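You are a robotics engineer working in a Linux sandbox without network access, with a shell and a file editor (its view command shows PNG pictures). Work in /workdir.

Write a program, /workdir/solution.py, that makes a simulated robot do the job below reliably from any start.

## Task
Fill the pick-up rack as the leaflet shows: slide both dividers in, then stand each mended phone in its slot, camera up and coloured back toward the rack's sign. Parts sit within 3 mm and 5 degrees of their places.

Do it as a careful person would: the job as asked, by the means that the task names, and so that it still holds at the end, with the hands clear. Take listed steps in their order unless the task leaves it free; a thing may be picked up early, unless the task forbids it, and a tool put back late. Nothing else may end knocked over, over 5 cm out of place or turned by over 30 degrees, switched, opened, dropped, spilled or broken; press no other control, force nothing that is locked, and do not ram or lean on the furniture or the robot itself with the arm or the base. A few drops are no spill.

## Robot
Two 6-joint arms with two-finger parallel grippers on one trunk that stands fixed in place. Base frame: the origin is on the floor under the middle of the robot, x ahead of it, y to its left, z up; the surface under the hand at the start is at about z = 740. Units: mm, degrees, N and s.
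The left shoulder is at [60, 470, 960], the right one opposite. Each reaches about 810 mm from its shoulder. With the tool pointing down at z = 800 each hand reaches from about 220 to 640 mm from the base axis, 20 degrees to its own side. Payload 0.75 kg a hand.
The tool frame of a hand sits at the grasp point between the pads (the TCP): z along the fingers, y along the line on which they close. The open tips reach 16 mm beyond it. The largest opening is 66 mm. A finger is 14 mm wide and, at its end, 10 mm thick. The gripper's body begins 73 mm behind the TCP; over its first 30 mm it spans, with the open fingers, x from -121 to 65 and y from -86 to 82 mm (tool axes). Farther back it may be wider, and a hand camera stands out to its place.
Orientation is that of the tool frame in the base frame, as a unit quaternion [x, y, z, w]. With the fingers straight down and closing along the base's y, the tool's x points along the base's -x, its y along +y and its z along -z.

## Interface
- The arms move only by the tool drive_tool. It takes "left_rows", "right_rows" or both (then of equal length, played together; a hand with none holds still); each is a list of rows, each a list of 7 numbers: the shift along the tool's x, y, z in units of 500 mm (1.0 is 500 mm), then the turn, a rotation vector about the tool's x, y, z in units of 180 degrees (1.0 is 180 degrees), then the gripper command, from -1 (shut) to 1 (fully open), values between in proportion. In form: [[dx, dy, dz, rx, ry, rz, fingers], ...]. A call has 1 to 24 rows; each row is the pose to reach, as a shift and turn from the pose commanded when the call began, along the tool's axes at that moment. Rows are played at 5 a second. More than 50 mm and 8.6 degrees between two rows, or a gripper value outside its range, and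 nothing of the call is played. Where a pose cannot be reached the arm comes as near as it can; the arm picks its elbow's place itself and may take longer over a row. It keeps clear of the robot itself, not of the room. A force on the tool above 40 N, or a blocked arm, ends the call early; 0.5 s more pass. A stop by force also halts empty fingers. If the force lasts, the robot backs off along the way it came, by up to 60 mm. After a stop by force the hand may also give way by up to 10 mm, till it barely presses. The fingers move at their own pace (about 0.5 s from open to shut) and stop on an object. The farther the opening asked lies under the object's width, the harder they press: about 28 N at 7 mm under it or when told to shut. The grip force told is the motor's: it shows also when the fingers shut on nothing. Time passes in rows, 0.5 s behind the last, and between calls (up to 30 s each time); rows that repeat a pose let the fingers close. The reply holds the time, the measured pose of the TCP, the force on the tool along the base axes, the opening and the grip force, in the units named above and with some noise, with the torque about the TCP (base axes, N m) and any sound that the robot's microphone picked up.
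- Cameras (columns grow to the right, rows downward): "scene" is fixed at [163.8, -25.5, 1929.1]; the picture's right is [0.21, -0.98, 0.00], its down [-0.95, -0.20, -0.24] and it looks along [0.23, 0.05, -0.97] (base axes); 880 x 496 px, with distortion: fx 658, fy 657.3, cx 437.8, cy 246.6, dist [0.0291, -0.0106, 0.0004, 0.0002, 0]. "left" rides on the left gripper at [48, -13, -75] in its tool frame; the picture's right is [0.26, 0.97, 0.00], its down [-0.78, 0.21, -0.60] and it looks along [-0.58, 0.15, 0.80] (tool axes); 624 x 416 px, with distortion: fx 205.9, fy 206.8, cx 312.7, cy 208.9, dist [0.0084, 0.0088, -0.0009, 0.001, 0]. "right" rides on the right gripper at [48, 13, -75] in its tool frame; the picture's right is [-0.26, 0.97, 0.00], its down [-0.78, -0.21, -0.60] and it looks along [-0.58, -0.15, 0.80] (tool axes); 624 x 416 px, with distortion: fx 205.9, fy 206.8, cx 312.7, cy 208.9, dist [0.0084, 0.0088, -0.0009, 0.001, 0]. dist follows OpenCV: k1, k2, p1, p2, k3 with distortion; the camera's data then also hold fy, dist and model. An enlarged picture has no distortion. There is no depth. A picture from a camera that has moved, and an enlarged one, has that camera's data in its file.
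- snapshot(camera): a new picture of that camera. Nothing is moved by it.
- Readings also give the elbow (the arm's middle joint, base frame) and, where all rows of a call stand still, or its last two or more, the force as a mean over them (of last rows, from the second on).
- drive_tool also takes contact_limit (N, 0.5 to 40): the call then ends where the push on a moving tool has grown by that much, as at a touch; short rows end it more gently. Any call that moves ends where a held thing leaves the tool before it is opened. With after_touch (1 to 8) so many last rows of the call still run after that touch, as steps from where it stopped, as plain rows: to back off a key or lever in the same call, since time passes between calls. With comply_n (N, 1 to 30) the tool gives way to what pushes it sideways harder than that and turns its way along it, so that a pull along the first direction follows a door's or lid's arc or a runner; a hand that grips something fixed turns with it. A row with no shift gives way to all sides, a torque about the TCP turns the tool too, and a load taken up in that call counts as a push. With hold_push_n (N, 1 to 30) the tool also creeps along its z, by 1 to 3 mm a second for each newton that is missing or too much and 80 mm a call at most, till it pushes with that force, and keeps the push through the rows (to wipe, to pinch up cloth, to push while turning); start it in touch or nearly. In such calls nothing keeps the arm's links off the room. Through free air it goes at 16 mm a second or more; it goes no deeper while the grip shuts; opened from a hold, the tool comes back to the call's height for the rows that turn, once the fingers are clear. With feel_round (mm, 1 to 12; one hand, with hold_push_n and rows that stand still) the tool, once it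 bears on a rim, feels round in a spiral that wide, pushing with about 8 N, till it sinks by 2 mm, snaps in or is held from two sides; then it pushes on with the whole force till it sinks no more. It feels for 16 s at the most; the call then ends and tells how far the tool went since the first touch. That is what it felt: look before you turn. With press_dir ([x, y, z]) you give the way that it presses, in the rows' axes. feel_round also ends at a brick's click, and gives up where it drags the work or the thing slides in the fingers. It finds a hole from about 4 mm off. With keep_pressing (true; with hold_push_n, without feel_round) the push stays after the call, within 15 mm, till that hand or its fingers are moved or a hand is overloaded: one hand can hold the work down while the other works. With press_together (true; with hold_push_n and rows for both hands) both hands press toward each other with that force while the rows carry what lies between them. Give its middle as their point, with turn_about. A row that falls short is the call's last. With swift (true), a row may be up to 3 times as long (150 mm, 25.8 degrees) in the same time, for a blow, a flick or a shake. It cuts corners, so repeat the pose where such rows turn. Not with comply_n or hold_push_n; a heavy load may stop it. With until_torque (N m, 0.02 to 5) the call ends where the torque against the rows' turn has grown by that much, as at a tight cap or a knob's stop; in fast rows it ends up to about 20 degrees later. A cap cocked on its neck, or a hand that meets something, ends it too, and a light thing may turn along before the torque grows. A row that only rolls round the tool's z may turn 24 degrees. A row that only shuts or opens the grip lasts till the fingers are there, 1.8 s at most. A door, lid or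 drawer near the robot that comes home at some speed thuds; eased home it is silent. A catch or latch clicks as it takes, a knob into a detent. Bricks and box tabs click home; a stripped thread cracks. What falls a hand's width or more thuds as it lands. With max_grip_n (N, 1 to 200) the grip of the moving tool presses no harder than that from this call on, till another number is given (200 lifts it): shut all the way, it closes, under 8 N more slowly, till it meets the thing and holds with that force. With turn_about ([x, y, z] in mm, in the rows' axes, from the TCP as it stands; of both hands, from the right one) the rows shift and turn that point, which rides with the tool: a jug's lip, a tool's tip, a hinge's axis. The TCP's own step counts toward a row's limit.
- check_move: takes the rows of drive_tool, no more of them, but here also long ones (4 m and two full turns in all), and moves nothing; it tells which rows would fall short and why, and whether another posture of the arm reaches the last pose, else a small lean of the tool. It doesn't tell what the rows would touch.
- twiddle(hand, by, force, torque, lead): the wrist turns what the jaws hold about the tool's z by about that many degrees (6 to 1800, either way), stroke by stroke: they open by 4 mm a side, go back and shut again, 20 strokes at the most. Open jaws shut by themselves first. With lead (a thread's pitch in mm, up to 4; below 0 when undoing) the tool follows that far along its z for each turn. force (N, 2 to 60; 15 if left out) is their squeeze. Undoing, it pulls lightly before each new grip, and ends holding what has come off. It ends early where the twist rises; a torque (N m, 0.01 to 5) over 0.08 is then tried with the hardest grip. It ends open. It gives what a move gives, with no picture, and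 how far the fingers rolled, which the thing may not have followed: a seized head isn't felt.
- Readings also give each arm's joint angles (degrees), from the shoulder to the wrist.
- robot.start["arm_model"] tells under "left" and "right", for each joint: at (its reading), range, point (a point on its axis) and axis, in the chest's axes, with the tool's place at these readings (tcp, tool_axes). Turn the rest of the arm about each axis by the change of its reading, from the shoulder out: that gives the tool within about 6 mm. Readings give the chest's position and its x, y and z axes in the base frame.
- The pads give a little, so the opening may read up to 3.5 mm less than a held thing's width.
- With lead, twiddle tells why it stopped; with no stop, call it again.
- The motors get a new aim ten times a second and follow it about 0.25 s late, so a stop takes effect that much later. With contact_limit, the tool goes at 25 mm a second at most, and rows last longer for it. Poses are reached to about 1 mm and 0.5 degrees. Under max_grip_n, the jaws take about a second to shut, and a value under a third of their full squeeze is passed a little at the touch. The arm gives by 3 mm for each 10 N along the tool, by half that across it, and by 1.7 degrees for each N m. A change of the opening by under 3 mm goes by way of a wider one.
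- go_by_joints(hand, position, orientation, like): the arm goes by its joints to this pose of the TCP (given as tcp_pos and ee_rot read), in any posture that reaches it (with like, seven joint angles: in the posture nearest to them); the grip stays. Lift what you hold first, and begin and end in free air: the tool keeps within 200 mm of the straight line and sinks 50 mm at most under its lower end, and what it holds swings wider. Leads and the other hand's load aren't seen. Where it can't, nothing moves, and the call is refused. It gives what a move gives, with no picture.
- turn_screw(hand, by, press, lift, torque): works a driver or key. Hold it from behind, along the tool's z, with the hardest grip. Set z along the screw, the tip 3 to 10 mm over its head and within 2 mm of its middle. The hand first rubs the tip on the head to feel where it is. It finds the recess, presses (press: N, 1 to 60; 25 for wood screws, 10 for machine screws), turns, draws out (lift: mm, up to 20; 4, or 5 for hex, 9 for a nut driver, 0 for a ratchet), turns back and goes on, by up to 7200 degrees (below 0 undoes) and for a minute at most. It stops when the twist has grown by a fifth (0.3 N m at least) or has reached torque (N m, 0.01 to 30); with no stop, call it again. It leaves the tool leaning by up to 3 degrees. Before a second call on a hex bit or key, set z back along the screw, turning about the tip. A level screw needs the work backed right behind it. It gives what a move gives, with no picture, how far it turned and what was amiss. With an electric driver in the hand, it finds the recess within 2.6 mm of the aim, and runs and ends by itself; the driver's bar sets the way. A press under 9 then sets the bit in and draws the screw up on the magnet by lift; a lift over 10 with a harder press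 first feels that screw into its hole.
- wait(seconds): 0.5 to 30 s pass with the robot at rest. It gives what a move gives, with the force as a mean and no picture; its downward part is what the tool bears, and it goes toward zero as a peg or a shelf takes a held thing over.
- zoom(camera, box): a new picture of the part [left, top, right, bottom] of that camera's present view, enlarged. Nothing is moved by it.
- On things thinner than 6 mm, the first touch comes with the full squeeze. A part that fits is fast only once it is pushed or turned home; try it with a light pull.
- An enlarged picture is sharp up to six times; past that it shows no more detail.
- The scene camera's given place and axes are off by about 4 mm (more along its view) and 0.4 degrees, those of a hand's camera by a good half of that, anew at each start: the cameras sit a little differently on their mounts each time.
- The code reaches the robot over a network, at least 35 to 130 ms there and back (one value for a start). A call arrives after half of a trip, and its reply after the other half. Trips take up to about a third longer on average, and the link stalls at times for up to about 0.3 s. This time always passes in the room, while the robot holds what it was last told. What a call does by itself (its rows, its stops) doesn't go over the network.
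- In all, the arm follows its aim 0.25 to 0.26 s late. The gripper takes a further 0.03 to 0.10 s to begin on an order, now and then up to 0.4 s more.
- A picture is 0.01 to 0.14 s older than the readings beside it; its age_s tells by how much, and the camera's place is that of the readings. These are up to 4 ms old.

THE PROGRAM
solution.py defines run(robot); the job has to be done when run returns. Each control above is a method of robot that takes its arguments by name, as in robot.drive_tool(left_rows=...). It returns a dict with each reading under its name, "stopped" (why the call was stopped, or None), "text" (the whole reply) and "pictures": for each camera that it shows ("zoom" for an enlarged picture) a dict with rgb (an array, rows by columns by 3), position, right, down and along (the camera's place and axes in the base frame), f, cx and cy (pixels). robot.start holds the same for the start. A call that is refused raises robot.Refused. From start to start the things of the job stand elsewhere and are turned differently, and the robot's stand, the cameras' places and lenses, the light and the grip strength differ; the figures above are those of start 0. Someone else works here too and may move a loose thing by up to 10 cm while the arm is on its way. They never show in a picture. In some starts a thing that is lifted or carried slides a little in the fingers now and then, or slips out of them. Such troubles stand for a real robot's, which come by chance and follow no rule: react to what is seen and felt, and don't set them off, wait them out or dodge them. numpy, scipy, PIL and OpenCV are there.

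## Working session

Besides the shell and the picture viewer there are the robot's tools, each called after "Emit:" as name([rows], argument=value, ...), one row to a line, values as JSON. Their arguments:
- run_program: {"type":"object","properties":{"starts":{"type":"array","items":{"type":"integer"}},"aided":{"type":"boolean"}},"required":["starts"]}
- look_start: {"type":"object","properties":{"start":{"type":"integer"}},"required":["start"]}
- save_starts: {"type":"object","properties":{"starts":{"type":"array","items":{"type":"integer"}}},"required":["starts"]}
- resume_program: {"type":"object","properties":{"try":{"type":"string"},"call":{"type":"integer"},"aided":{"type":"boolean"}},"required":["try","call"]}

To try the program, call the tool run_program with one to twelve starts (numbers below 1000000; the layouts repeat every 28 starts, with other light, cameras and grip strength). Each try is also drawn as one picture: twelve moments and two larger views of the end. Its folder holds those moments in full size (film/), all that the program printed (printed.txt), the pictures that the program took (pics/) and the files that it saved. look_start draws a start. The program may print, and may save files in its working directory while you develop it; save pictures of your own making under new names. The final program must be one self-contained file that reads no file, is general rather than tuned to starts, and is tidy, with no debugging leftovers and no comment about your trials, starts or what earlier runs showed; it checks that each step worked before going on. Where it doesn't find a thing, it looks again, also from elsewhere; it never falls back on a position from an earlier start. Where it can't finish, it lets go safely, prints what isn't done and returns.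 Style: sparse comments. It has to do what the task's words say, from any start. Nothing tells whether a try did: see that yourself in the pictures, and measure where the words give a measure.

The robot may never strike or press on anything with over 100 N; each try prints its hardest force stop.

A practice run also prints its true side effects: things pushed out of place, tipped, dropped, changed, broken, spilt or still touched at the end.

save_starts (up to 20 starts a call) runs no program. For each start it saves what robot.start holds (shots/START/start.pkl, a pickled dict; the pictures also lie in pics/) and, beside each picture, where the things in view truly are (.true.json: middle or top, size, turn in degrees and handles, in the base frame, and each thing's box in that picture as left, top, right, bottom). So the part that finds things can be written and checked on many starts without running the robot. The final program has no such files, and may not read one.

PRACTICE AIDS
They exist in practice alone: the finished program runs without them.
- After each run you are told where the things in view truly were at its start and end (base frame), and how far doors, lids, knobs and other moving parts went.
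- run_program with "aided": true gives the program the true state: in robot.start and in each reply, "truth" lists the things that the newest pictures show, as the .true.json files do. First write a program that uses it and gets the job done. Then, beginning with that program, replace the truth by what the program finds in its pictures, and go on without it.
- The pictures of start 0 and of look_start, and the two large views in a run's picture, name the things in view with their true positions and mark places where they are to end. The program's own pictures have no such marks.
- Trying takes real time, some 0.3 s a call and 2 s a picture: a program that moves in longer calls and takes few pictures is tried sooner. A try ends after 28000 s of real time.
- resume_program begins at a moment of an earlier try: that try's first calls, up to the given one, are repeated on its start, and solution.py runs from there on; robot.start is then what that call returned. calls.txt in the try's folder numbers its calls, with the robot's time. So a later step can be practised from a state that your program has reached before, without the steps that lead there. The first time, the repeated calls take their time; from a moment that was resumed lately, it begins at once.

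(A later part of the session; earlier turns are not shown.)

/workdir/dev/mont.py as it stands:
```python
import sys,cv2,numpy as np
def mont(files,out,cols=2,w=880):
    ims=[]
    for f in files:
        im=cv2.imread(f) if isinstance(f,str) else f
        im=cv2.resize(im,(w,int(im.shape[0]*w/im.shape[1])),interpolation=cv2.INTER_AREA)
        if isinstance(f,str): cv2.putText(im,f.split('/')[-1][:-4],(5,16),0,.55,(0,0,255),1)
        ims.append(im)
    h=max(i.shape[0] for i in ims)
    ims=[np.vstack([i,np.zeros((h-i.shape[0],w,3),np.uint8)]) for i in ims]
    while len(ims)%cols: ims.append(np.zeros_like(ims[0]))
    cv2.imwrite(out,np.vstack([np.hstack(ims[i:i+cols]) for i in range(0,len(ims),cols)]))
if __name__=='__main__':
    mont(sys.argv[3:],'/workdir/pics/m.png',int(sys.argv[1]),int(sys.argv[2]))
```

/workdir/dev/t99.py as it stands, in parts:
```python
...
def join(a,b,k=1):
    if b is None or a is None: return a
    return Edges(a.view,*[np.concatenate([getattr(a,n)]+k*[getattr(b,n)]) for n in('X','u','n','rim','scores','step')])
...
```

```bash
cd /workdir/dev; cat > t103.py <<'EOF'
import re,sys,glob,numpy as np
np.set_printoptions(suppress=True,precision=1,linewidth=220)
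def vec(l): return [np.array(x.split(),float) for x in re.findall(r'\[([^\]]*)\]',l)]
ALL=[]
for d in sorted(glob.glob(f'/workdir/runs/{sys.argv[1]}_start*')):
    rows=[];cur=None;foot=None;mode=None
    for l in open(d+'/dbg.txt'):
        w=l.split()
        if l.startswith(' > insert') or l.startswith(' > straighten'): mode=w[1][0]
        if l.startswith(' > seat') and 'phone' in l: cur=w[5]
        if w and w[0]=='line' and 'foot' in l: foot=vec(l)[-1]; F=vec(l)[1]
        if w and w[0]=='HOLD' and 'final' in l: q=vec(l)[-1]; dr=vec(l)[1]
        if w and w[0]=='AGREED' and w[1]==cur:
            v=vec(l); rows.append((cur[:3],mode,v[0][:2],foot[:2],v[-1][:2])); cur=None
    print(d[-8:],' '.join('%s%s(%4.1f %4.1f|%4.1f %4.1f)'%(r[0][:2],'*' if r[1]=='s' else '',*r[2],*r[3]) for r in rows))
    ALL.append([np.r_[r[2],r[3]] for r in rows if r[1]=='i'])
A=np.vstack(ALL); print('mean',A.mean(0),'std',A.std(0),'corr x',np.corrcoef(A[:,0],A[:,2])[0,1],'y',np.corrcoef(A[:,1],A[:,3])[0,1])
for g in 0,0.2,0.3,0.5:
    E=[]
    for R in ALL:
        b=np.array([0,-.5])
        for r in R: e=r[:2]-b; E.append(e); b=b+g*np.clip(e,-2,2)
    print(g,np.std(E,0).round(2).tolist(),np.median(np.linalg.norm(E,axis=1)).round(2),np.mean(np.linalg.norm(E,axis=1)>1.8))
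EOF
python3 t103.py 026
```

```text
start124 wh(-0.5  0.7|-0.5 -1.4) bl(-0.4  0.3|-0.2  0.0) or(-0.1  0.8|-0.1 -0.1) gr( 0.9  0.6| 0.3  0.7) pi(-0.8 -0.3|-0.8 -0.2) bl(-1.3 -0.9|-0.3 -0.2) re(-1.1 -0.7|-1.1 -1.5) ye( 1.2 -0.7| 0.8 -0.3) pu(-1.0 -0.9|-0.8 -0.5)
start140 or( 1.2  0.8|-0.8  1.8) bl( 1.3  0.6| 0.2  0.5) wh( 0.6  0.2| 0.1 -0.1) bl(-2.4  0.8|-0.6  1.0) bl*(-1.8 -0.6| 3.5 -2.1) pi(-1.0 -1.0| 0.2 -0.8) gr( 0.2 -0.4| 1.0 -0.3) pu(-0.9 -0.4| 1.3 -0.8) ye(-3.4  0.7| 0.7  0.4) ye*(-0.4  0.1| 1.1 -0.3) re( 1.4  2.2| 0.7  0.4) re*( 0.7  1.6| 0.6  0.2)
start171 wh( 0.2  0.3| 0.8 -0.5) bl(-0.2 -0.4| 0.0 -1.3) or(-1.4 -0.1|-1.5 -1.0) gr( 0.6 -0.2|-1.1  0.0) pi( 0.6  0.7|-0.2 -0.6) bl( 1.1 -0.4| 0.5 -0.2) re(-0.6 -0.8|-0.1 -1.3) ye(-1.0 -1.0|-0.7  0.2) pu( 0.8 -0.2| 0.8  0.2)
_start28 or( 0.9 -1.2| 1.0  1.2) bl( 1.6 -1.1| 0.9 -0.7) wh(-1.0  0.0|-0.5 -0.2) bl( 1.5  0.2|-0.6  0.7) gr( 0.6 -1.2| 2.0 -1.2) pu( 0.5 -1.2|-0.9 -1.3) ye( 0.8 -1.1| 0.4 -2.1) re( 1.2  0.5|-0.2  0.1)
_start30 or(-1.5 -1.0|-0.8 -1.4) bl(-1.5 -1.0|-0.9 -1.0) wh(-1.8 -0.1|-0.8 -1.2) bl( 0.4  0.2| 1.0  0.4) pi(-1.1 -1.3|-1.7 -1.8) gr(-1.0 -1.4|-3.0 -1.7) pu(-5.5 -1.4|-1.9 -0.8) pu*( 0.3  0.3| 0.2 -0.9) ye(-0.4 -1.4|-1.1 -1.7) re(-0.1 -1.5| 0.0 -0.8)
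_start32 or( 1.0 -0.2| 0.9 -0.6) bl(-6.5 -0.5|-1.4  0.2) bl*( 0.3 -0.9| 1.1 -1.2) wh(-0.3  0.7|-0.5  0.8) bl( 0.4 -0.7| 1.0 -0.0) pi( 0.2 -0.8| 0.8 -0.6) gr( 0.2 -0.8| 1.3 -0.4) pu( 1.4 -1.1| 1.5 -0.5) ye( 0.3 -0.2| 0.0  1.3) re(-0.7  0.8| 0.3  0.9)
_start33 or( 0.6  0.2| 0.8  0.7) bl(-0.7  0.3|-0.3  0.1) wh(-0.7 -0.0|-0.3  0.4) bl( 0.0 -0.6| 0.1  0.7) pi(-0.1  0.2|-0.1  0.3) gr( 0.9  0.9| 0.5 -0.2) pu(-0.9  0.2| 0.3 -0.0) ye( 0.9 -0.9| 0.4  0.1) re(-0.9 -0.2|-0.9 -0.0)
_start34 wh( 1.1  1.1| 0.8  1.2) bl( 0.9 -0.8| 0.4 -0.1) or(-0.5 -0.3| 0.1  0.2) gr( 0.7 -1.1|-0.7 -0.8) pi( 1.4 -0.7| 0.9  0.1) bl(-0.3 -1.5| 0.1 -0.2) re(-1.3 -0.9|-0.7 -0.5) ye( 1.1 -1.2| 0.3  0.1) pu(-1.5 -1.4|-0.5 -1.1)
_start37 or(-0.1 -0.0|-0.8 -0.6) bl(-0.8 -0.5| 0.3  0.9) wh(-0.9  0.0|-0.4  1.6) bl(-0.2  0.1| 0.7  0.3) pi(-0.7  0.5|-0.8  1.9) gr( 0.3 -0.2| 0.5  0.5) pu( 0.4  0.3| 0.7  1.7) ye(-1.1 -0.4| 0.3  0.7) re( 0.2  0.4| 0.8  1.5)
_start38 or( 1.1  0.1| 0.1  0.8) bl(-0.2 -0.7| 0.8 -0.2) wh( 0.1 -0.3| 0.4  1.0) bl( 0.5  1.4| 0.4  0.5) pi( 1.2  0.5| 0.2  0.5) gr( 1.6  1.1| 0.4  0.4) pu(-0.9  0.1| 1.6  1.2) ye( 0.2 -0.3|-0.2  0.8) re( 1.1  0.3| 1.3  2.1)
_start39 or( 3.8 -0.1| 0.7 -1.4) or*(-1.4  0.5|-0.9  0.1) bl(-1.7 -0.2|-1.5 -0.6) wh(-0.9 -0.9|-0.5 -0.9) bl(-4.0  0.4| 0.5  0.2) bl*(-0.9  2.2|-0.3  1.5) pi(-0.2  0.4|-0.2  0.6) gr( 0.4 -0.3| 0.8  0.1) pu(-0.7 -0.1|-1.1 -1.0) ye( 1.3  0.4|-0.8  0.3) re(-0.0 -0.7|-0.1 -0.8)
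_start58 or(-0.7 -1.5|-0.3 -1.4) bl( 0.1 -1.5| 0.1 -2.6) wh(-1.1  0.0|-1.2 -1.5) bl( 0.7 -1.5| 4.0 -0.1) pi(-2.5 -1.8|-1.8 -0.5) pi*( 0.1  1.6|-0.2  0.2) gr( 0.2 -1.4|-0.5 -1.9) pu(-0.9 -1.5|-0.4 -0.3) ye( 0.1 -1.8|-0.2 -0.6) re(-1.2 -1.7|-1.7 -2.0)
mean [-0.2 -0.3 -0.  -0.2] std [1.4 0.8 0.9 0.9] corr x 0.4699437226070593 y 0.5629237189158423
0 [1.38, 0.79] 1.12 0.11214953271028037
0.2 [1.38, 0.71] 1.04 0.11214953271028037
0.3 [1.4, 0.7] 1.08 0.14018691588785046
0.5 [1.47, 0.71] 1.14 0.16822429906542055
```

```bash
cd /workdir/runs; for s in 140 171 33 37 124; do echo == $s; grep -n -B9 -E '^Trying' 026_start$s/dbg.txt | grep -v -E 'scene|^--' | cut -c1-175 | grep -v -E 'recover'; done | head -150
```

```text
== 140
239-    go c208-209 right at [ 171.2 -775.4 1030. ] q [-69.  -6. 103.  -2.  85.  -1.] off [ 0.1  0.3 -0.3 -0.1  0.1  0.1] w 21.5
240-    go c209-210 left at [333.1  74.1 830.4] q [-59.  31.  90.   9.  53. -67.] off [-0.  -0.1  0.3 -0.   0.1 -0.3] w 66.2
241-  f152 c211 left orange phone q 0.93 n 145 col 0.3 plain 0.97 end 3.28 d [-0.6  1.   1.  -0.9  0.   0.3] err [ 3.3  3.9 -1. ] yaw 0.9 (tilt 1/0)
242-    line c212 left off [ 1.   0.1  0.3 -0.1  0.2  0.1] F [-8.1 11.4  5.3] w 66.2
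243-  f153 c213 left orange phone q 0.94 n 125 col 0.4 plain 0.93 end 3.22 d [ 0.1 -0.5 -0.2  0.5 -0.1 -0.2] err [ 2.8  3.8 -1.2] yaw 0.7 (tilt 0/0)
244-    line c214 left off [-0.2  0.  -0.1 -0.1  0.1  0.2] F [ 1.5 -3.1  4.8] w 66.2
245-    line c215 left off [-0.2  0.3 -0.4  0.1 -0.1  0.1] F [-7.3 10.   5.8] w 66.2
246-    grip c216 left 0 w 58.4 24.7
247-  HOLD left wide  tip [ 0.   1.7 -8.2] dir [ 0.   1.8 -9.8] q [-58.  40.  90.  10.  44. -67.]
248:Trying again: the orange phone has left the left hand.
275-    line c244 left off [-0.5  0.4 -0.4  0.   0.3  0.1] F [ 0.6 -3.2  5.4] w 65.9
276-    line c245 left off [-0.6 -0.3 -0.4 -0.1 -0.2  0.1] F [-8.5 10.5  5.4] w 65.9
277-    grip c246 left 0 w 58.3 25.3
278-  HOLD left wide  tip [-0.   2.1 -8.2] dir [-0.   1.8 -9.8] q [-58.  40.  90.  10.  45. -67.]
279-    line c247 left off [ 0.7  1.1  2.3 -0.  -0.1 -0.2] F [  0.7   0.3 -10.5] w 58.3
280-  f174 c248 left orange phone q 0.93 n 109 col 0.4 d [ 0.1 -0.7  0.3 -0.1 -0.3 -0.1] err [ 2.9  4.2 -1.5] yaw -0.1 (tilt 1/1)
281-  f175 c248 left orange phone q 0.93 n 109 col 0.4 d [ 0.1 -0.7  0.4 -0.1 -0.3 -0.1] err [ 2.9  4.2 -1.5] yaw -0.1 (tilt 1/1)
282- > hand_over 248 t 289.4 left
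283-  STOPPED 249 stopped in row 1 (left hand): the held thing left the tool; the commanded pose is now the measured one
284:Trying again: the orange phone has left the left hand.
654-    go c485-486 left at [306.2 358.4 836.2] q [ -23.    5.  131.   -4.   51. -111.] off [ 0.2 -0.1 -1.2 -0.1  0.1 -0.2] w 66.2
655-  f340 c487 left pink phone q 0.91 n 153 col 0.4 plain 0.99 end 2.66 d [ 0.4 -1.8 -1.9  0.   0.2  0.2] err [-0.2  3.  -3.1] yaw 0.2 (tilt 9/9)
656-    line c488 left off [ 0.2 -0.7 -0.2 -0.3  0.3  0.1] F [ 3.  -0.5  6.9] w 66.2
657-  f341 c489 left pink phone q 0.90 n 148 col 0.4 plain 0.93 end 3.12 d [-0.4  0.   0.8  0.4 -0.2  0.3] err [ 0.2  3.1 -2.3] yaw 0.5 (tilt 9/9)
658-    line c490 left off [ 1.4  1.2 -0.5  0.3 -0.1  0.4] F [2.3 0.9 7.6] w 66.2
659-    line c491 left off [ 1.3 -0.9 -3.   0.4  0.1  0.2] F [-2.9  0.1 19.7] w 64.7
660-    line c492 left off [ 1.3 -1.2 -2.7  0.6  0.1  0.2] F [ 0.3 -1.9 22.7] w 64.2
661-    grip c492 left 66.0 w 64.2 0.2
662-    line c493 left off [-0.2  0.7  0.6 -0.5 -0.1 -0.2] F [ -1.1   0.1 -10.9] w 66.0
663:Trying again: the fingers do not get round the pink phone.
684-    go c512-513 left at [304.6 360.5 835. ] q [ -23.    5.  132.   -4.   49. -111.] off [ 0.5  0.1  0.9 -0.2  0.1 -0.1] w 66.0
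685-  f357 c514 left pink phone q 0.90 n 154 col 0.4 plain 0.98 end 2.54 d [-0.8  0.4 -1.   0.3 -0.3  0.2] err [ 0.2  2.9 -2.5] yaw 0.4 (tilt 9/9)
686-    line c515 left off [ 0.5 -0.2 -0.3  0.1 -0.2  0.4] F [2.6 0.7 6.8] w 66.0
687-  f358 c516 left pink phone q 0.89 n 150 col 0.4 plain 0.93 end 3.13 d [-0.5 -0.2  0.3  0.1 -0.1  0.1] err [ 0.7  3.1 -2.3] yaw 0.5 (tilt 9/9)
688-    line c517 left off [-0.4  0.3 -0.3  0.  -0.3  0.1] F [ 1.9 -1.8  6.9] w 66.0
689-    line c518 left off [-0.2 -1.4 -4.7  0.3  0.3 -0.1] F [-2.9  2.1 28.8] w 63.8
690-    line c519 left off [ 0.  -1.6 -4.7  0.5 -0.1 -0.4] F [-4.4  6.  26.5] w 64.5
691-    grip c519 left 66.0 w 64.5 0.2
692-    line c520 left off [-0.5 -0.3 -0.3 -0.2  0.1 -0.5] F [ -1.5  -1.  -11.1] w 65.9
693:Trying again: the fingers do not get round the pink phone.
1028-    line c727 left off [-0.8 -0.8  0.   0.  -0.  -0.1] F [-10.4   5.7   3.7] w 66.1
1029-    line c728 left off [ 0.4  0.  -0.1  0.  -0.1  0.4] F [-16.7   9.8   5.5] w 66.1
1030-    grip c729 left 0 w 58.4 25.3
1031-  HOLD left wide  tip [ 0.   1.9 -6.1] dir [ 0.   3.4 -9.4] q [-30.  52.  66.  11.  44. -37.]
1032-    line c730 left off [ 2.2  0.4  3.4 -0.1  0.3  0.2] F [  1.5  -0.2 -10.6] w 58.4
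1033-  f518 c731 left yellow phone q 0.92 n 107 col 0.8 d [ 0.1 -0.7  0.1  0.4  0.2  0.2] err [ 0.7  7.4 -3.1] yaw -0.2 (tilt 0/0)
1034-  f519 c731 left yellow phone q 0.92 n 108 col 0.8 d [ 0.1 -0.7  0.1  0.4  0.2  0.2] err [ 0.7  7.4 -3.1] yaw -0.2 (tilt 0/0)
1035- > hand_over 731 t 979.0 left
1036-  STOPPED 732 stopped in row 9 (left hand): the held thing left the tool; the commanded pose is now the measured one
1037:Trying again: the yellow phone has left the left hand.
1055-  f528 c749 left yellow phone q 0.19 n 103 col 5.5 d [ -0.2   9.6   8.7 -17.8   0.6  -2.9] err [ 6.   3.1 36.4] yaw 0.2 (tilt 79/0)
1056-  f529 c749 left yellow phone q 0.34 n 48 col 1.9 d [ 0.2  7.2 -3.1  4.6  0.3  2.1] err [-2.1  5.1 35.5] yaw 1.5 (tilt 59/0)
1057-  f530 c749 left yellow phone q 0.16 n 46 col 2.9 d [-0.1  3.9  4.1 -2.4 -3.  -5.4] err [ 3.9  2.6 42.6] yaw -1.1 (tilt 45/0)
1058-  f531 c749 left yellow phone q 0.30 n 101 col 0.5 d [ -1.5   7.3 -21.1  -6.6  -5.2  -4.8] err [-0.1  8.6 19.8] yaw -1.3 (tilt 30/0)
1059-  f532 c749 left yellow phone q 0.41 n 92 col 0.5 d [ -1.4  -5.2 -24.    4.8   1.5   0.3] err [-3.1  9.6 18.3] yaw 1.0 (tilt 10/0)
1060-  f533 c749 left yellow phone q 0.59 n 86 col 0.6 d [  2.6  -7.6 -44.2 -15.7  -8.1   0.6] err [10.   4.9 -2.2] yaw 0.0 (tilt 1/0)
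1061-  f534 c749 left yellow phone q 0.10 n 121 col 0.5 d [ 0.2 -7.5 -8.5  7.7 -2.6  1.1] err [ 4.3  3.7 32.1] yaw -0.2 (tilt 45/0)
1062-  f535 c749 left yellow phone q 0.06 n 121 col 2.0 d [-0.3 -0.1 -4.4  0.1 -1.5  1.5] err [ 9.1  1.4 42.5] yaw 0.2 (tilt 57/0)
1063-  f536 c749 left yellow phone q 0.10 n 109 col 2.9 d [ 0.1 -9.2 -9.  -0.6 -0.1  0.1] err [12.6  1.1 35.7] yaw 0.6 (tilt 77/0)
1064:Trying again: the yellow phone lies askew in the left hand.
1066-  STOPPED 750 stopped in row 1 (left hand): the held thing left the tool; the commanded pose is now the measured one
1067:Trying again: the yellow phone has left the left hand.
1391-    go c905-906 right at [ 544.2 -303.7  915.6] q [ 19.  34.  67.  -2.  80. -49.] off [ 0.6  0.9 -0.4 -0.1 -0.3 -0.2] w 21.8
1392-    line c907 right off [-0.5  2.3  0.1 -0.3 -0.1 -0.2] F [3.7 1.2 6.2] w 21.8
1393-  f685 c908 right red phone q 0.88 n 62 col 0.2 d [ 0.4 -0.8  0.3  0.3 -0.3 -0.2] err [2.5 2.3 0.6] yaw -0.5 (tilt 90/90)
1394-    line c909 right off [-1.2  1.1 -0.9  0.  -0.2 -0.2] F [-15.1  -4.1   0.7] w 21.8
1395-    line c910 right off [-0.4  2.   1.1 -0.3  0.1 -0.1] F [4.8 1.3 5.1] w 21.8
1396-    line c911 right off [-0.8 -0.3 -5.   0.1 -0.2 -0. ] F [14.   4.2 16.7] w 21.8
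1397-    line c912 right off [-1.  -0.5 -5.   0.2 -0.2 -0. ] F [12.5  3.2 16.1] w 21.8
1398-    grip c912 right 22.0 w 21.8 0.5
1399-    line c913 right off [ 0.3 -0.9 -7.4  0.6 -0.6  0.4] F [ 0.1  0.3 -8.7] w 21.8
1400:Trying again: the fingers do not get round the red phone.
1405-    go c916-917 right at [ 544.1 -303.8  915.8] q [ 19.  35.  66.  -2.  81. -49.] off [-0.5 -0.3  0.1 -0.3 -0.1  0.1] w 21.8
1406-    line c918 right off [-0.9  1.  -0.5 -0.1  0.  -0.2] F [4.1 1.1 6.5] w 21.8
1407-  f688 c919 right red phone q 0.86 n 61 col 0.2 d [ 0.1 -1.  -0.5  0.2  0.2 -0.3] err [1.7 2.3 0.5] yaw -0.0 (tilt 90/90)
1408-    line c920 right off [-0.1  0.6 -0.5  0.2 -0.3 -0. ] F [4.3 1.1 6.8] w 21.8
1409-    line c921 right off [-0.4  0.3  0.2 -0.1 -0.  -0.1] F [4.3 0.4 5.6] w 21.8
1410-    line c922 right off [-0.9 -0.7 -5.4  0.2 -0.2 -0.2] F [10.8  2.1 16.2] w 21.8
1411-    line c923 right off [-0.9 -0.7 -5.4  0.2 -0.2 -0.2] F [10.4  1.3 15.8] w 21.8
1412-    grip c923 right 22.0 w 21.8 0.1
1413-    line c924 right off [-0.1 -1.  -8.1  0.9 -0.7  0.4] F [-0.1 -0.7 -8.8] w 21.8
1414:Trying again: the fingers do not get round the red phone.
== 171
648-    go c428-429 left at [487.5 408.8 831.5] q [-11.  22. 108.  10.  42. -13.] off [ 0.  -0.1  0.9  0.1  0.2 -0.6] w 65.9
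649-  f350 c430 left black phone q 0.90 n 139 col 0.3 plain 0.81 end 2.24 d [ 3.   6.9 -9.5  1.3 -6.4  0.1] err [ 1.2 -4.9 -2.6] yaw -0.5 (tilt 5/4)
650-    line c431 left off [-1.5  0.  -0.7  0.  -0.2 -0. ] F [-12.5   0.5   4.9] w 65.9
651-  f351 c432 left black phone q 0.90 n 121 col 0.3 plain 0.75 end 2.32 d [ 0.4  0.2  0.1 -0.  -0.1 -0.1] err [ 1.4 -5.3 -2.4] yaw -0.6 (tilt 5/4)
652-    line c433 left off [-0.5 -0.7 -0.4  0.1 -0.4  0.1] F [-14.5   2.2   5.9] w 65.9
653-    line c434 left off [-2.1 -0.3 -4.1  0.1 -0.4  0.8] F [-23.9   4.1  14.1] w 65.8
654-    line c435 left off [-2.2 -0.4 -3.9  0.1 -0.2  0.7] F [-17.    3.4  14.1] w 65.7
655-    grip c435 left 66.0 w 65.7 0.0
656-    line c436 left off [-0.1  0.4  0.9 -0.   0.1 -0. ] F [16.3 -2.3 -8.5] w 66.0
657:Trying again: the fingers do not get round the black phone.
673-    go c451-453 left at [476.8 415.  827. ] q [ -7.  19. 113.  -2.  36.  -1.] off [-1.   0.1 -1.   0.  -0.1 -0.1] w 66.0
674-  f362 c454 left black phone q 0.83 n 152 col 0.3 plain 0.89 end 2.21 d [-0.   2.  -1.8 -0.1  0.5  0.1] err [ 3.1 -5.6 -3.6] yaw -0.5 (tilt 5/4)
675-    line c455 left off [ 0.2  0.2  0.4  0.   0.3 -0.2] F [-13.6   2.8   4.7] w 66.0
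676-  f363 c456 left black phone q 0.83 n 151 col 0.3 plain 0.86 end 2.15 d [-0.5 -1.5  0.6 -0.7 -0.  -0.2] err [ 1.7 -5.1 -3.1] yaw -0.7 (tilt 5/4)
677-    line c457 left off [-0.1 -0.8  0.2  0.  -0.1 -0.1] F [-13.8   2.5   6.4] w 66.0
678-    line c458 left off [-0.9 -0.4 -5.4 -0.  -0.2  0.6] F [-21.1   4.9  18.3] w 65.7
679-    line c459 left off [-1.7 -0.5 -5.6  0.  -0.3  0.8] F [-20.7   4.8  18.1] w 65.6
680-    grip c459 left 66.0 w 65.6 0.0
681-    line c460 left off [ 0.7 -0.2  1.4  0.3  0.2 -0.3] F [15.9 -2.  -8. ] w 66.0
682:Trying again: the fingers do not get round the black phone.
== 33
397-  f197 c286 left black phone q 0.70 n 143 col 0.6 plain 0.71 end 2.85 d [ 1.2  0.5  1.2 -6.  -3.1  0.7] err [-0.7  1.2 -0.8] yaw 0.7 (tilt 6/0)
398-  f198 c286 left black phone q 0.77 n 140 col 0.6 plain 0.73 end 3.11 d [ 0.4 -0.  -1.3 -0.6  0.  -0.5] err [-0.2  0.3 -3.3] yaw -0.6 (tilt 1/0)
399-  f199 c286 left black phone q 0.56 n 141 col 0.6 plain 0.73 end 3.15 d [ 1.6  0.2 -2.4 -1.7 -2.1  1. ] err [-0.3  1.5 -4.4] yaw 0.9 (tilt 2/0)
400-    line c287 left off [ 1.7  1.3  0.8 -0.1  0.2  0.1] F [ 3.6 -0.9  6.5] w 65.9
401-  f200 c288 left black phone q 0.82 n 131 col 0.1 plain 0.74 end 3.25 d [-0.4  0.7 -2.3  4.1  1.4 -1.7] err [-1.2  0.9 -3.2] yaw -1.1 (tilt 2/0)
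402-    line c289 left off [-0.3  1.   0.5 -0.2 -0.  -0.2] F [-14.7   6.6   3.2] w 65.9
403-    line c290 left off [-1.3 -1.2 -0.3  0.1  0.   0.1] F [-12.6   5.3   5.7] w 65.8
404-    grip c291 left 0 w 58.4 26.7
405-  HOLD left wide  tip [-0.  -1.3 -7.6] dir [ -0.   0. -10.] q [-27.  38.  93.   3.  48. -24.]
406:Trying again: the black phone has left the left hand.
== 37
444-  f215 c343 left black phone q 0.69 n 128 col 0.3 plain 0.68 end 2.58 d [ -2.7   6.4  -3.2 -12.3   4.8  -2.7] err [-6.1 -1.3  0.9] yaw -2.2 (tilt 16/12)
445-    line c344 left off [ 0.   0.9  1.  -0.1 -0.1 -0.2] F [ 4.2 -1.7  5. ] w 65.7
446-  f216 c345 left black phone q 0.88 n 115 col 0.2 plain 0.84 end 1.55 d [-0.4 -2.  -0.   3.5 -1.   0.2] err [-1.4 -2.5 -0.3] yaw -1.5 (tilt 13/12)
447-    line c346 left off [ 0.6 -0.1 -0.5  0.1 -0.1  0.2] F [-22.5  12.8   3.1] w 65.7
448-    line c347 left off [-0.3 -0.3 -0.2  0.  -0.1 -0.1] F [-21.6  12.3   4. ] w 65.7
449-    line c348 left off [ 0.5  0.1 -0.6 -0.1  0.1  0.1] F [-23.9  13.    5.1] w 65.7
450-    grip c349 left 0 w 58.3 33.1
451-  HOLD left wide  tip [  0.  -30.3  -7.8] dir [ 0.  -3.4 -9.4] q [-29.  60.  52.  12.  48. -27.]
452-  STOPPED 350 stopped in row 3 (left hand): the held thing left the tool; the commanded pose is now the measured one
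453:Trying again: the black phone has left the left hand.
== 124
407- > draw_rack_near 303 t 416.8
408- > pick 303 t 416.8 green phone
409-    go c304-305 right at [ 615.3 -367.6  826.6] q [12. 51. 54. -3. 72. 88.] off [-0.4 -0.7 -1.2 -0.1  0.4 -0.3] w 66.0
410-  f212 c306 right green phone q 0.88 n 142 col 0.3 plain 0.92 end 3.30 d [-1.2 -0.1 -2.6 -0.1 -0.2  0.5] err [-5.9 -0.9 -2.6] yaw -0.1 (tilt 0/0)
411-  MOVED c307 green mended phone [622.0, -363.0, 744.0] -171.0 -> [575.0, -277.0, 744.0] -171.0 tilt 0
412-    line c307 right off [ 1.   2.4  1.2 -0.3  0.1  0.5] F [-24.9  -5.8   3.6] w 66.0
413-  f213 c308 right green phone q 0.04 n 130 col 1.6 plain 0.84 end -3.70 d [-6.3 -1.5 -0.6  0.4  0.5 -0.2] err [ 47.1 -84.4  -3.2] yaw -0.3 (tilt 0/0)
414-  f214 c308 right green phone q 0.09 n 102 col 1.6 plain 0.83 end -1.42 d [-17.2  -2.5  -4.6  -0.    0.4  -1.7] err [ 57.7 -81.8  -7.2] yaw -1.8 (tilt 0/0)
415-  f215 c308 right green phone q 0.09 n 103 col 1.6 plain 0.83 end -0.88 d [-19.2  -1.7  -0.2   0.    0.1  -0.6] err [ 59.7 -82.2  -2.9] yaw -0.7 (tilt 0/0)
416:Trying again: the green phone is not where it was.
644-  f330 c457 left black phone q 0.18 n 98 col 0.4 plain 0.32 end 0.60 d [-3.  -2.9 -1.1 -0.4  1.8  0.1] err [-22.4   2.3  -1.1] yaw -25.9 (tilt 2/10)
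645-  f331 c458 left black phone q 0.17 n 203 col 0.5 plain 0.96 end 0.04 d [-7.6  1.  11.8  8.1 -4.1  4.4] err [-396.2 -163.5   11.8] yaw 179.1 (tilt 9/10)
646-  f332 c459 left black phone q 0.22 n 155 col 2.0 plain 0.02 end -0.20 d [-6.9  1.1  0.5 -3.  11.3 -6.3] err [-254.4 -275.5    0.5] yaw -83.7 (tilt 12/10)
647-  f333 c460 left black phone q 0.15 n 126 col 2.1 plain 0.22 end 1.03 d [-1.9 -1.5  0.8  0.3  0.2 -6.9] err [20.9 53.7  0.8] yaw -43.9 (tilt 0/10)
648-    go c460-461 left at [495.5 534.6 947.1] q [ 23.  30.  77. -31.  94. -47.] off [-1.1  0.8 -0.4 -0.2 -0.   0.3] w 65.8
649-  f334 c463 left black phone q 0.47 n 146 col 0.6 plain 0.03 end 2.09 d [-9.5 -0.4 -0.4  3.1  8.7  6.7] err [-33.6 -12.7  -0.4] yaw -91.1 (tilt 9/10)
650-  f335 c464 left black phone q 0.13 n 170 col 2.5 plain 0.08 end 0.00 d [-7.9  2.8 10.3  6.6 -9.3  5.5] err [-393.7   38.4   10.3] yaw -180.0 (tilt 11/10)
651-  f336 c465 left black phone q 0.47 n 130 col 1.7 plain 0.02 end -3.15 d [-21.9  -5.3  11.9  -7.6  12.6  -1.2] err [-232.1  -12.5   11.9] yaw -81.1 (tilt 15/10)
652-  f337 c466 left black phone q 0.36 n 111 col 0.9 plain 0.96 end -2.79 d [-2.3  0.8  3.6 -5.6 -0.6  6.7] err [-403.4   -5.9    3.6] yaw -42.3 (tilt 6/10)
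653:Trying again: the black phone is not to be seen.
```

```bash
cd /workdir/runs/026_start124; grep -n 'black' dbg.txt | head -40 | cut -c1-190; sed -n 640,644p dbg.txt | cut -c1-150;  sed -n 653,700p dbg.txt | grep -E 'black|^ >' | cut -c1-190; python3 ../../dev/mont.py 3 450 f330_c457.jpg f333_c460.jpg f334_c463.jpg; cd ../026_start140; sed -n 1385,1391p dbg.txt | cut -c1-170; sed -n 1414,1450p dbg.txt | grep -v -E 'scene|CHECK' | cut -c1-170
```

```text
14:  f012 c18 scene black phone q 0.65 n 140 col 1.3 plain 0.92 end 2.34 d [ 4.1 -2.7  6.9 10.6 -0.  -3.4] err [-17.9 -15.5   6.9] yaw -0.4 (tilt 11/10)
15:  f013 c19 scene black phone q 0.36 n 166 col 0.7 plain 0.95 end 3.47 d [-0.3 -0.4 -0.7  3.6 -0.6 -0.9] err [-84.3 133.6  -0.7] yaw -173.9 (tilt 4/10)
16:  f014 c20 scene black phone q 0.48 n 157 col 1.0 plain 0.98 end -0.02 d [ 1.1 -3.8  0.8  0.8  0.1  0.6] err [ -5.4 225.2   0.8] yaw -172.4 (tilt 1/10)
17:  f015 c21 scene black phone q 0.56 n 83 col 1.5 plain 0.05 end 1.05 d [ -1.4   1.   -5.2   1.4 -10.5   2.9] err [-250.1  -47.3   -5.2] yaw -85.2 (tilt 11/10)
31:  f029 c32 scene black phone q 0.65 n 139 col 1.4 plain 0.93 end 2.33 d [ 4.1 -2.7  6.9 10.6 -0.  -3.4] err [-17.9 -15.5   6.9] yaw -0.4 (tilt 11/10)
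32:  f030 c33 scene black phone q 0.35 n 165 col 0.7 plain 0.96 end 3.48 d [-0.3 -0.3 -0.7  3.7 -0.7 -1.1] err [-84.3 133.7  -0.7] yaw -174.1 (tilt 4/10)
33:  f031 c34 scene black phone q 0.48 n 157 col 1.0 plain 0.98 end -0.02 d [ 1.1 -3.7  0.8  0.8 -0.   0.6] err [ -5.4 225.3   0.8] yaw -172.4 (tilt 1/10)
34:  f032 c35 scene black phone q 0.44 n 146 col 0.4 plain 0.10 end 0.52 d [ 1.6  0.6  4.9 -1.  14.4 -0.2] err [-249.4  -44.3    4.9] yaw -88.4 (tilt 14/10)
75:  f065 c82 scene black phone q 0.65 n 140 col 1.4 plain 0.92 end 2.36 d [ 4.3 -2.6  7.2 10.6  0.1 -3.8] err [-10.6 -18.1   7.2] yaw -0.7 (tilt 11/10)
76:  f066 c83 scene black phone q 0.38 n 170 col 0.7 plain 0.94 end 3.42 d [-0.3 -1.4 -2.2  6.1  0.1  0.2] err [-76.8 130.1  -2.2] yaw -172.8 (tilt 6/10)
77:  f067 c84 scene black phone q 0.48 n 158 col 1.0 plain 0.97 end -0.01 d [-0.1 -3.5  0.9  0.8 -0.3  0.3] err [  3.4 223.    0.9] yaw -172.7 (tilt 1/10)
78:  f068 c85 scene black phone q 0.46 n 143 col 0.3 plain 0.10 end 0.40 d [ 3.2  2.3  3.8  0.5 14.2  2.1] err [-243.5  -45.1    3.8] yaw -85.8 (tilt 14/10)
92:  f082 c96 scene black phone q 0.64 n 140 col 1.4 plain 0.92 end 2.35 d [ 4.3 -2.6  7.2 10.6  0.2 -3.8] err [-10.6 -18.1   7.2] yaw -0.7 (tilt 11/10)
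93:  f083 c97 scene black phone q 0.37 n 170 col 0.7 plain 0.94 end 3.42 d [-0.3 -1.3 -2.3  6.1  0.   0.1] err [-76.8 130.2  -2.3] yaw -172.9 (tilt 6/10)
94:  f084 c98 scene black phone q 0.48 n 157 col 1.0 plain 0.97 end -0.01 d [-0.1 -3.5  0.9  0.8 -0.3  0.3] err [  3.4 223.    0.9] yaw -172.7 (tilt 1/10)
95:  f085 c99 scene black phone q 0.43 n 146 col 0.4 plain 0.10 end 0.45 d [ 2.4 -1.2  4.5 -1.5 14.4 -1.2] err [-242.6  -46.2    4.5] yaw -89.5 (tilt 14/10)
424:  f219 c315 scene black phone q 0.50 n 156 col 0.5 plain 0.70 end 2.91 d [ 3.3 -0.4  3.7  3.6 -0.4 -1.2] err [ -9.8 -25.4   3.7] yaw 1.8 (tilt 4/10)
425:  f220 c316 scene black phone q 0.27 n 164 col 1.4 plain 0.03 end 2.68 d [-4.6 -4.9 -6.3 -0.2  0.5 -2.9] err [-260.8 -426.1   -6.3] yaw -172.9 (tilt 1/10)
426:  f221 c317 scene black phone q 0.41 n 170 col 0.8 plain 0.95 end 3.42 d [ 0.4 -1.5 -2.2  6.1  1.1  1.6] err [-76.1 130.   -2.2] yaw -171.3 (tilt 6/10)
427:  f222 c318 scene black phone q 0.48 n 157 col 1.0 plain 0.98 end -0.00 d [-0.1 -3.5  0.9  0.8 -0.2  0.4] err [  3.4 223.    0.9] yaw -172.6 (tilt 1/10)
431:  f226 c322 scene black phone q 0.49 n 157 col 0.5 plain 0.70 end 2.90 d [ 3.3 -0.6  3.7  3.7 -0.6 -1.2] err [ -9.7 -25.2   3.7] yaw 1.8 (tilt 4/10)
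432:  f227 c323 scene black phone q 0.28 n 159 col 1.5 plain 0.03 end 2.65 d [-2.1 -5.6 -5.6 -0.3 -0.4 -0.1] err [-261.1 -426.6   -5.6] yaw -173.1 (tilt 0/10)
433:  f228 c324 scene black phone q 0.36 n 170 col 0.7 plain 0.94 end 3.42 d [ 0.4 -1.8 -2.1  6.  -0.4 -0.7] err [-76.1 129.7  -2.1] yaw -173.8 (tilt 6/10)
434:  f229 c325 scene black phone q 0.48 n 158 col 1.0 plain 0.98 end -0.00 d [-0.1 -3.5  0.9  0.8 -0.3  0.3] err [  3.4 223.    0.9] yaw -172.7 (tilt 1/10)
626: > search 434 t 603.2 black phone
628:  f318 c438 scene black phone q 0.49 n 157 col 0.5 plain 0.70 end 2.91 d [ 2.8  0.7  2.9  3.7 -0.6 -1.1] err [ -9.4 -24.    2.9] yaw 1.9 (tilt 4/10)
629:  f319 c439 scene black phone q 0.35 n 150 col 0.9 plain 0.03 end 0.49 d [-2.1 -4.1 -4.5  0.2  0.4  0.3] err [-261.1 -425.1   -4.5] yaw -172.7 (tilt 0/10)
630:  f320 c440 scene black phone q 0.18 n 184 col 1.7 plain 0.87 end 1.11 d [10.5  0.2  5.4  1.2  3.1 -1. ] err [-248.9 -125.5    5.4] yaw -85.9 (tilt 3/10)
631:  f321 c441 scene black phone q 0.25 n 197 col 1.6 plain 0.71 end 0.59 d [ -3.8  -0.5  -2.9  -0.9 -24.5   0.6] err [-258.8 -279.8   -2.9] yaw -87.2 (tilt 25/10)
633:  f322 c444 right black phone q 0.18 n 161 col 1.7 plain 0.03 end 2.51 d [  6.4 -11.5  -8.9   2.8   5.   -2.5] err [-235.5 -391.3   -8.9] yaw -81.4 (tilt 6/10)
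634:  f323 c445 right black phone q 0.19 n 202 col 0.6 plain 0.97 end 0.77 d [-8.4 -3.1 12.3 -7.5 -7.7 -6. ] err [-396.6 -385.8   12.3] yaw -166.5 (tilt 11/10)
635:  f324 c446 right black phone q 0.07 n 172 col 2.7 plain 0.97 end -2.38 d [ 7.4  1.1  7.3  0.6 -5.8  0.6] err [  40.9 -484.9    7.3] yaw -172.4 (tilt 6/10)
636:  f325 c447 right black phone q 0.09 n 200 col 1.7 plain 0.03 end 0.61 d [ 2.8  0.7 -0.4  5.8  2.1  1.4] err [-244.4 -365.5   -0.4] yaw -15.5 (tilt 6/10)
638:  f326 c450 right black phone q 0.01 n 91 col 2.6 plain 0.40 end -4.85 d [ 0.2 -0.1  0.2 -1.2  0.1  0. ] err [-306.3 -393.4    0.2] yaw -122.0 (tilt 1/10)
639:  f327 c451 right black phone q 0.04 n 89 col 2.5 plain 0.60 end 0.44 d [-0.5  1.1 -0.2 -0.6 -8.9 -1.7] err [-357.6 -648.9   -0.2] yaw -92.7 (tilt 9/10)
640:  f328 c452 right black phone q 0.52 n 55 col 1.4 plain 0.60 end 1.37 d [-12.2   3.8  -3.   18.7  -5.6  -1. ] err [-263.9 -368.1   -3. ] yaw 13.1 (tilt 20/10)
641:  f329 c453 right black phone q 0.13 n 119 col 2.6 plain 0.91 end 0.04 d [ 0.8 -0.5  2.1 -2.5 -1.8  5.7] err [-273.4 -665.3    2.1] yaw -87.3 (tilt 3/10)
644:  f330 c457 left black phone q 0.18 n 98 col 0.4 plain 0.32 end 0.60 d [-3.  -2.9 -1.1 -0.4  1.8  0.1] err [-22.4   2.3  -1.1] yaw -25.9 (tilt 2/10)
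645:  f331 c458 left black phone q 0.17 n 203 col 0.5 plain 0.96 end 0.04 d [-7.6  1.  11.8  8.1 -4.1  4.4] err [-396.2 -163.5   11.8] yaw 179.1 (tilt 9/10)
646:  f332 c459 left black phone q 0.22 n 155 col 2.0 plain 0.02 end -0.20 d [-6.9  1.1  0.5 -3.  11.3 -6.3] err [-254.4 -275.5    0.5] yaw -83.7 (tilt 12/10)
  f328 c452 right black phone q 0.52 n 55 col 1.4 plain 0.60 end 1.37 d [-12.2   3.8  -3.   18.7  -5.6  -1. ] err [-263.9 -368.1   -3. ] yaw 13.1 (til
  f329 c453 right black phone q 0.13 n 119 col 2.6 plain 0.91 end 0.04 d [ 0.8 -0.5  2.1 -2.5 -1.8  5.7] err [-273.4 -665.3    2.1] yaw -87.3 (tilt 3/
    go c453-454 right at [ 171.2 -775.4 1030. ] q [-69.  -7. 103.  -3.  81.  -4.] off [ 0.7 -0.5 -1.1  0.1  0.2  0.2] w 21.8
    go c454-455 left at [502.6 246.1 951.7] q [-13.  27.  79. -36.  75. -72.] off [-0.3 -0.8  0.2  0.   0.   0.1] w 65.8
  f330 c457 left black phone q 0.18 n 98 col 0.4 plain 0.32 end 0.60 d [-3.  -2.9 -1.1 -0.4  1.8  0.1] err [-22.4   2.3  -1.1] yaw -25.9 (tilt 2/10)
Trying again: the black phone is not to be seen.
 > recover 466 t 634.2
  f339 c470 scene black phone q 0.51 n 156 col 0.5 plain 0.70 end 2.89 d [ 3.2 -0.6  3.6  3.6 -0.6 -1.1] err [ -9.6 -25.2   3.6] yaw 1.9 (tilt 4/10)
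  f340 c471 scene black phone q 0.37 n 110 col 0.9 plain 0.03 end 0.51 d [-2.1 -4.2 -4.7  0.4  0.   0.1] err [-261.1 -425.2   -4.7] yaw -172.9 (tilt 0/10)
  f341 c472 scene black phone q 0.31 n 169 col 0.7 plain 0.95 end 3.45 d [ 0.2 -1.  -1.1  4.7  0.2  1.1] err [-76.3 130.5  -1.1] yaw -171.9 (tilt 5/10)
  f342 c473 scene black phone q 0.48 n 158 col 1.0 plain 0.98 end -0.01 d [-0.1 -3.5  0.9  0.8 -0.3  0.3] err [  3.4 223.    0.9] yaw -172.7 (tilt 1/10)
  f346 c477 scene black phone q 0.50 n 156 col 0.5 plain 0.70 end 2.91 d [ 3.3 -0.3  3.7  3.5 -0.7 -1. ] err [ -9.7 -25.5   3.7] yaw 2.0 (tilt 4/10)
  f347 c478 scene black phone q 0.37 n 111 col 0.9 plain 0.03 end 0.47 d [-2.  -4.2 -4.3 -0.   0.2  0.2] err [-261.  -425.2   -4.3] yaw -172.8 (tilt 0/10)
  f348 c479 scene black phone q 0.36 n 167 col 0.7 plain 0.96 end 3.46 d [ 0.1 -0.6 -0.8  4.2  0.   0.8] err [-76.4 130.9  -0.8] yaw -172.2 (tilt 4/10)
  f349 c480 scene black phone q 0.48 n 158 col 1.0 plain 0.98 end -0.01 d [-0.1 -3.6  0.9  0.8 -0.2  0.3] err [  3.4 222.9   0.9] yaw -172.7 (tilt 1/10)
 > search 480 t 638.9 black phone
  f351 c482 scene black phone q 0.49 n 156 col 0.5 plain 0.71 end 2.95 d [ 2.8  0.8  2.7  3.6 -0.7 -1. ] err [ -9.3 -24.1   2.7] yaw 2.0 (tilt 4/10)
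  f352 c483 scene black phone q 0.38 n 112 col 0.8 plain 0.03 end 0.52 d [-2.1 -4.2 -4.8  0.5  0.2  0.2] err [-261.1 -425.2   -4.8] yaw -172.8 (tilt 1/10)
  f353 c484 scene black phone q 0.18 n 185 col 1.7 plain 0.87 end 1.14 d [11.4  0.3  5.   1.2  2.5 -0.9] err [-248.9 -124.6    5. ] yaw -85.9 (tilt 3/10)
  f354 c485 scene black phone q 0.24 n 198 col 1.6 plain 0.70 end 0.61 d [ -1.8  -0.6  -4.8   1.4 -25.    2.1] err [-258.6 -277.8   -4.8] yaw -86.1 (tilt 25/10)
  f355 c488 right black phone q 0.22 n 192 col 1.7 plain 0.02 end 0.14 d [ 3.6 -0.   3.5  0.3 12.8 -0.8] err [-251.6 -397.4    3.5] yaw -82.8 (tilt 13/10)
  f356 c489 right black phone q 0.12 n 106 col 0.8 plain 0.94 end 1.24 d [-12.4  -0.1 -15.    2.3  11.7  -4.3] err [  25.9 -615.7  -15. ] yaw -142.2 (tilt 12/10)
  f357 c490 right black phone q 0.20 n 188 col 0.7 plain 0.96 end 1.19 d [ -8.8  -2.7  13.2  -7.9 -11.2  -6.5] err [-397.  -392.9   13.2] yaw -166.8 (tilt 14/10)
  f358 c491 right black phone q 0.18 n 218 col 1.7 plain 0.69 end 0.57 d [-12.6  -0.8   3.2  -9.5 -17.2  -6.1] err [-253.6 -286.1    3.2] yaw -89.8 (tilt 20/10)
  f359 c494 right black phone q 0.00 n 98 col 2.7 plain 0.50 end -4.75 d [ 0.   0.4  0.4 -0.7 -1.2  0.1] err [-309.3 -400.7    0.4] yaw -121.9 (tilt 1/10)
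  f360 c495 right black phone q 0.06 n 100 col 2.2 plain 0.57 end 1.59 d [-0.9  0.6  0.4  3.3 -4.  -0.8] err [-359.8 -649.3    0.4] yaw -96.9 (tilt 5/10)
  f361 c496 right black phone q 0.34 n 49 col 0.4 plain 0.60 end 3.31 d [-15.6  -1.2  -3.    9.5   2.1  -5.9] err [-263.7 -370.2   -3. ] yaw 9.3 (tilt 10/10)
  f362 c497 right black phone q 0.12 n 126 col 2.6 plain 0.90 end 0.06 d [ 0.7  0.3  3.1 -1.  -2.6  6.3] err [-274.1 -665.2    3.1] yaw -86.7 (tilt 3/10)
  f363 c501 left black phone q 0.77 n 178 col 0.4 plain 0.97 end 2.47 d [-4.2  1.  -6.7  9.2  0.  -3.7] err [-2.4 -4.8 -6.7] yaw -0.7 (tilt 9/10)
 > pick 501 t 667.5 black phone
  f364 c504 left black phone q 0.72 n 127 col 0.4 plain 0.85 end 2.50 d [-0.5  7.1  0.7  1.8 -1.2 -0.8] err [ -2.8 -11.7  -4.9] yaw -1.6 (tilt 11/10)
  f365 c504 left black phone q 0.53 n 125 col 0.4 plain 0.72 end 3.21 d [-1.2 17.   1.4  1.2 -0.3  2.8] err [ -3.5 -21.9  -5.3] yaw 2.2 (tilt 1/10)
  f366 c504 left black phone q 0.72 n 127 col 0.4 plain 0.85 end 2.50 d [-0.5  7.   0.7  1.9 -1.5 -0.8] err [ -2.8 -11.6  -4.9] yaw -1.7 (tilt 11/10)
  f367 c506 left black phone q 0.80 n 113 col 0.3 plain 0.64 end 3.11 d [-0.3 -3.   1.7  0.3  0.  -0.3] err [-2.  -8.5 -3.8] yaw -1.9 (tilt 11/10)
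  f368 c512 left black phone q 0.73 n 99 col 0.4 d [ 0.1  1.2  1.7 -1.3 -3.4  0.3] err [ -2.1 -10.4  -1.9] yaw -1.4 (tilt 10/9)
  f369 c512 left black phone q 0.77 n 97 col 0.5 d [-0.1 -0.6  2.8 -1.6 -6.3  0.4] err [-1.6 -8.5 -1.2] yaw -1.8 (tilt 10/9)
  AGREED pink phone [-0.2  1.5  0. ] 1.5 mm 0.1 deg TRUE [-1.3  0.5 -0.5] tilt 90
  AGREED black phone [-1.7 -0.6 -0. ] 1.8 mm 0.3 deg TRUE [-1.6 -1.9 -0.5] tilt 90
  AGREED red phone [ 1.4  2.2 -0. ] 2.7 mm 0.2 deg TRUE [ 0.7  2.1 -0.5] tilt 90
  AGREED yellow phone [-0.3  0.1 -0. ] 0.3 mm 0.2 deg TRUE [-1.8 -0.2 -0.5] tilt 90
  AGREED purple phone [-1.3 -0.6 -0. ] 1.5 mm 0.4 deg TRUE [-1.5 -1.3 -0.5] tilt 90
 > straighten 905 t 1213.2 red phone
    go c905-906 right at [ 544.2 -303.7  915.6] q [ 19.  34.  67.  -2.  80. -49.] off [ 0.6  0.9 -0.4 -0.1 -0.3 -0.2] w 21.8
Trying again: the fingers do not get round the red phone.
 > recover 924 t 1241.1
    go c924-925 right at [ 171.2 -775.4 1030. ] q [-69.  -6. 103.  -3.  85.  -1.] off [-0.7 -3.7  1.2  1.2  0.  -0.2] w 21.8
 > straighten 927 t 1245.8 red phone
    go c927-928 right at [ 544.1 -303.8  915.7] q [ 20.  35.  67.  -2.  80. -48.] off [-1.2  1.1 -0.2 -0.1 -0.1  0.2] w 21.8
    line c929 right off [-0.5  0.6 -1.  -0.1 -0.1  0.1] F [2.8 1.4 6.5] w 21.8
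  f691 c930 right red phone q 0.85 n 62 col 0.2 d [ 0.  -0.3  0.4 -0.1  0.2 -0.2] err [2.4 1.9 1.2] yaw 0.0 (tilt 90/90)
    line c931 right off [ 0.2  0.3  0.1 -0.2 -0.1 -0.1] F [4.2 2.3 6.1] w 21.8
    line c932 right off [ 0.4 -0.6  0.1 -0.2 -0.1  0. ] F [4.5 1.3 5.8] w 21.8
    line c933 right off [-0.2 -0.9 -4.9  0.3 -0.2 -0.1] F [12.5  3.3 16.3] w 21.8
    line c934 right off [-0.2 -0.9 -4.9  0.3 -0.2 -0.1] F [ 5.   0.1 14.4] w 21.8
    grip c935 right 0 w 7.9 25.0
  HOLD right flat final tip [ 0.3 42.9 -0. ] dir [  0. -10.   0.] q [ 20.  37.  71.  -2.  73. -49.]
    line c936 right off [-1.3 -1.  -7.7  0.7 -0.8  0. ] F [ -1.8   0.7 -11. ] w 7.9 foot [ 4.6 -1.5 12.2]
 > seat 936 t 1257.8 red phone
    line c937 right off [ 0.4  1.   1.7 -0.2 -0.2 -0. ] F [-22.   -6.7  -2.3] w 7.9 foot [0.  1.5 3.3]
    line c938 right off [-0.   0.1 -2.1 -0.  -0.3 -0.1] F [ 3.4  1.4 10.6] w 7.9 foot [ 0.6  0.2 -0.4]
    grip c939 right 26.0 w 26.2 0.0
    line c940 right off [ 0.6 -2.3 -9.2  0.9 -0.7  0.4] F [-0.3 -0.3 -9.4] w 26.2
 > review 940 t 1261.8 red phone
    go c940-941 right at [ 526.7 -234.5 1007.6] q [  26.   28.   59.    0.   85. -137.] off [  1.9   0.2 -11.4   1.2   0.7   0.3] w 26.2
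  FRONT 0 [-46.8 -36.4 260. ]
  f692 c942 right rack q 0.65 n 536 d [ 0.9  0.1 -0.8  0.3  0.  -0.3] err [ 2.6  1.8 -0.3] yaw -0.2 (tilt 0/0)
  f693 c942 right white phone q 0.86 n 45 col 0.3 d [-0.  -0.  -0.7 -0.1  0.1 -0. ] err [ 2.   3.2 -0.1] yaw -0.1 (tilt 90/90)
  f694 c942 right white phone q 0.81 n 46 col 0.3 d [-0.1 -0.  -5.4 -4.3  0.3 -0.1] err [1.3 3.4 0.1] yaw 0.1 (tilt 89/90)
  f695 c942 right white phone q 0.86 n 40 col 0.3 d [ 0.3 -0.   4.6  3.6 -0.   0. ] err [3.3 2.9 0. ] yaw -0.2 (tilt 89/90)
  f696 c942 right blue phone q 0.84 n 58 col 0.3 d [-0.1  0.  -1.1 -0.1  0.1  0. ] err [ 2.1  3.  -0.1] yaw -0.1 (tilt 90/90)
  f697 c942 right blue phone q 0.82 n 58 col 0.3 d [ 0.2  0.  -5.7 -4.3  0.   0. ] err [1.6 3.5 0.2] yaw -0.2 (tilt 89/90)
  f698 c942 right blue phone q 0.81 n 55 col 0.3 d [-1.  -0.   4.6  3.3  0.1 -0. ] err [3.3 1.5 0. ] yaw -0.1 (tilt 89/90)
  f699 c942 right orange phone q 0.80 n 64 col 0.3 d [ 0.1  0.  -1.3 -0.1  0.1  0. ] err [ 2.2  2.5 -0.1] yaw -0.1 (tilt 90/90)
  f700 c942 right orange phone q 0.78 n 64 col 0.3 d [ 0.4 -0.  -5.6 -4.7  0.   0. ] err [2.1 2.8 0.1] yaw -0.2 (tilt 89/90)
  f701 c942 right orange phone q 0.77 n 62 col 0.4 d [-1.  -0.   4.   3.6  0.2 -0. ] err [ 3.   0.9 -0. ] yaw -0.0 (tilt 89/90)
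  f702 c942 right green phone q 0.75 n 86 col 0.9 d [ 0.4 -0.  -2.  -0.4 -0.2 -0. ] err [ 2.2  3.2 -0.3] yaw -0.4 (tilt 90/90)
```

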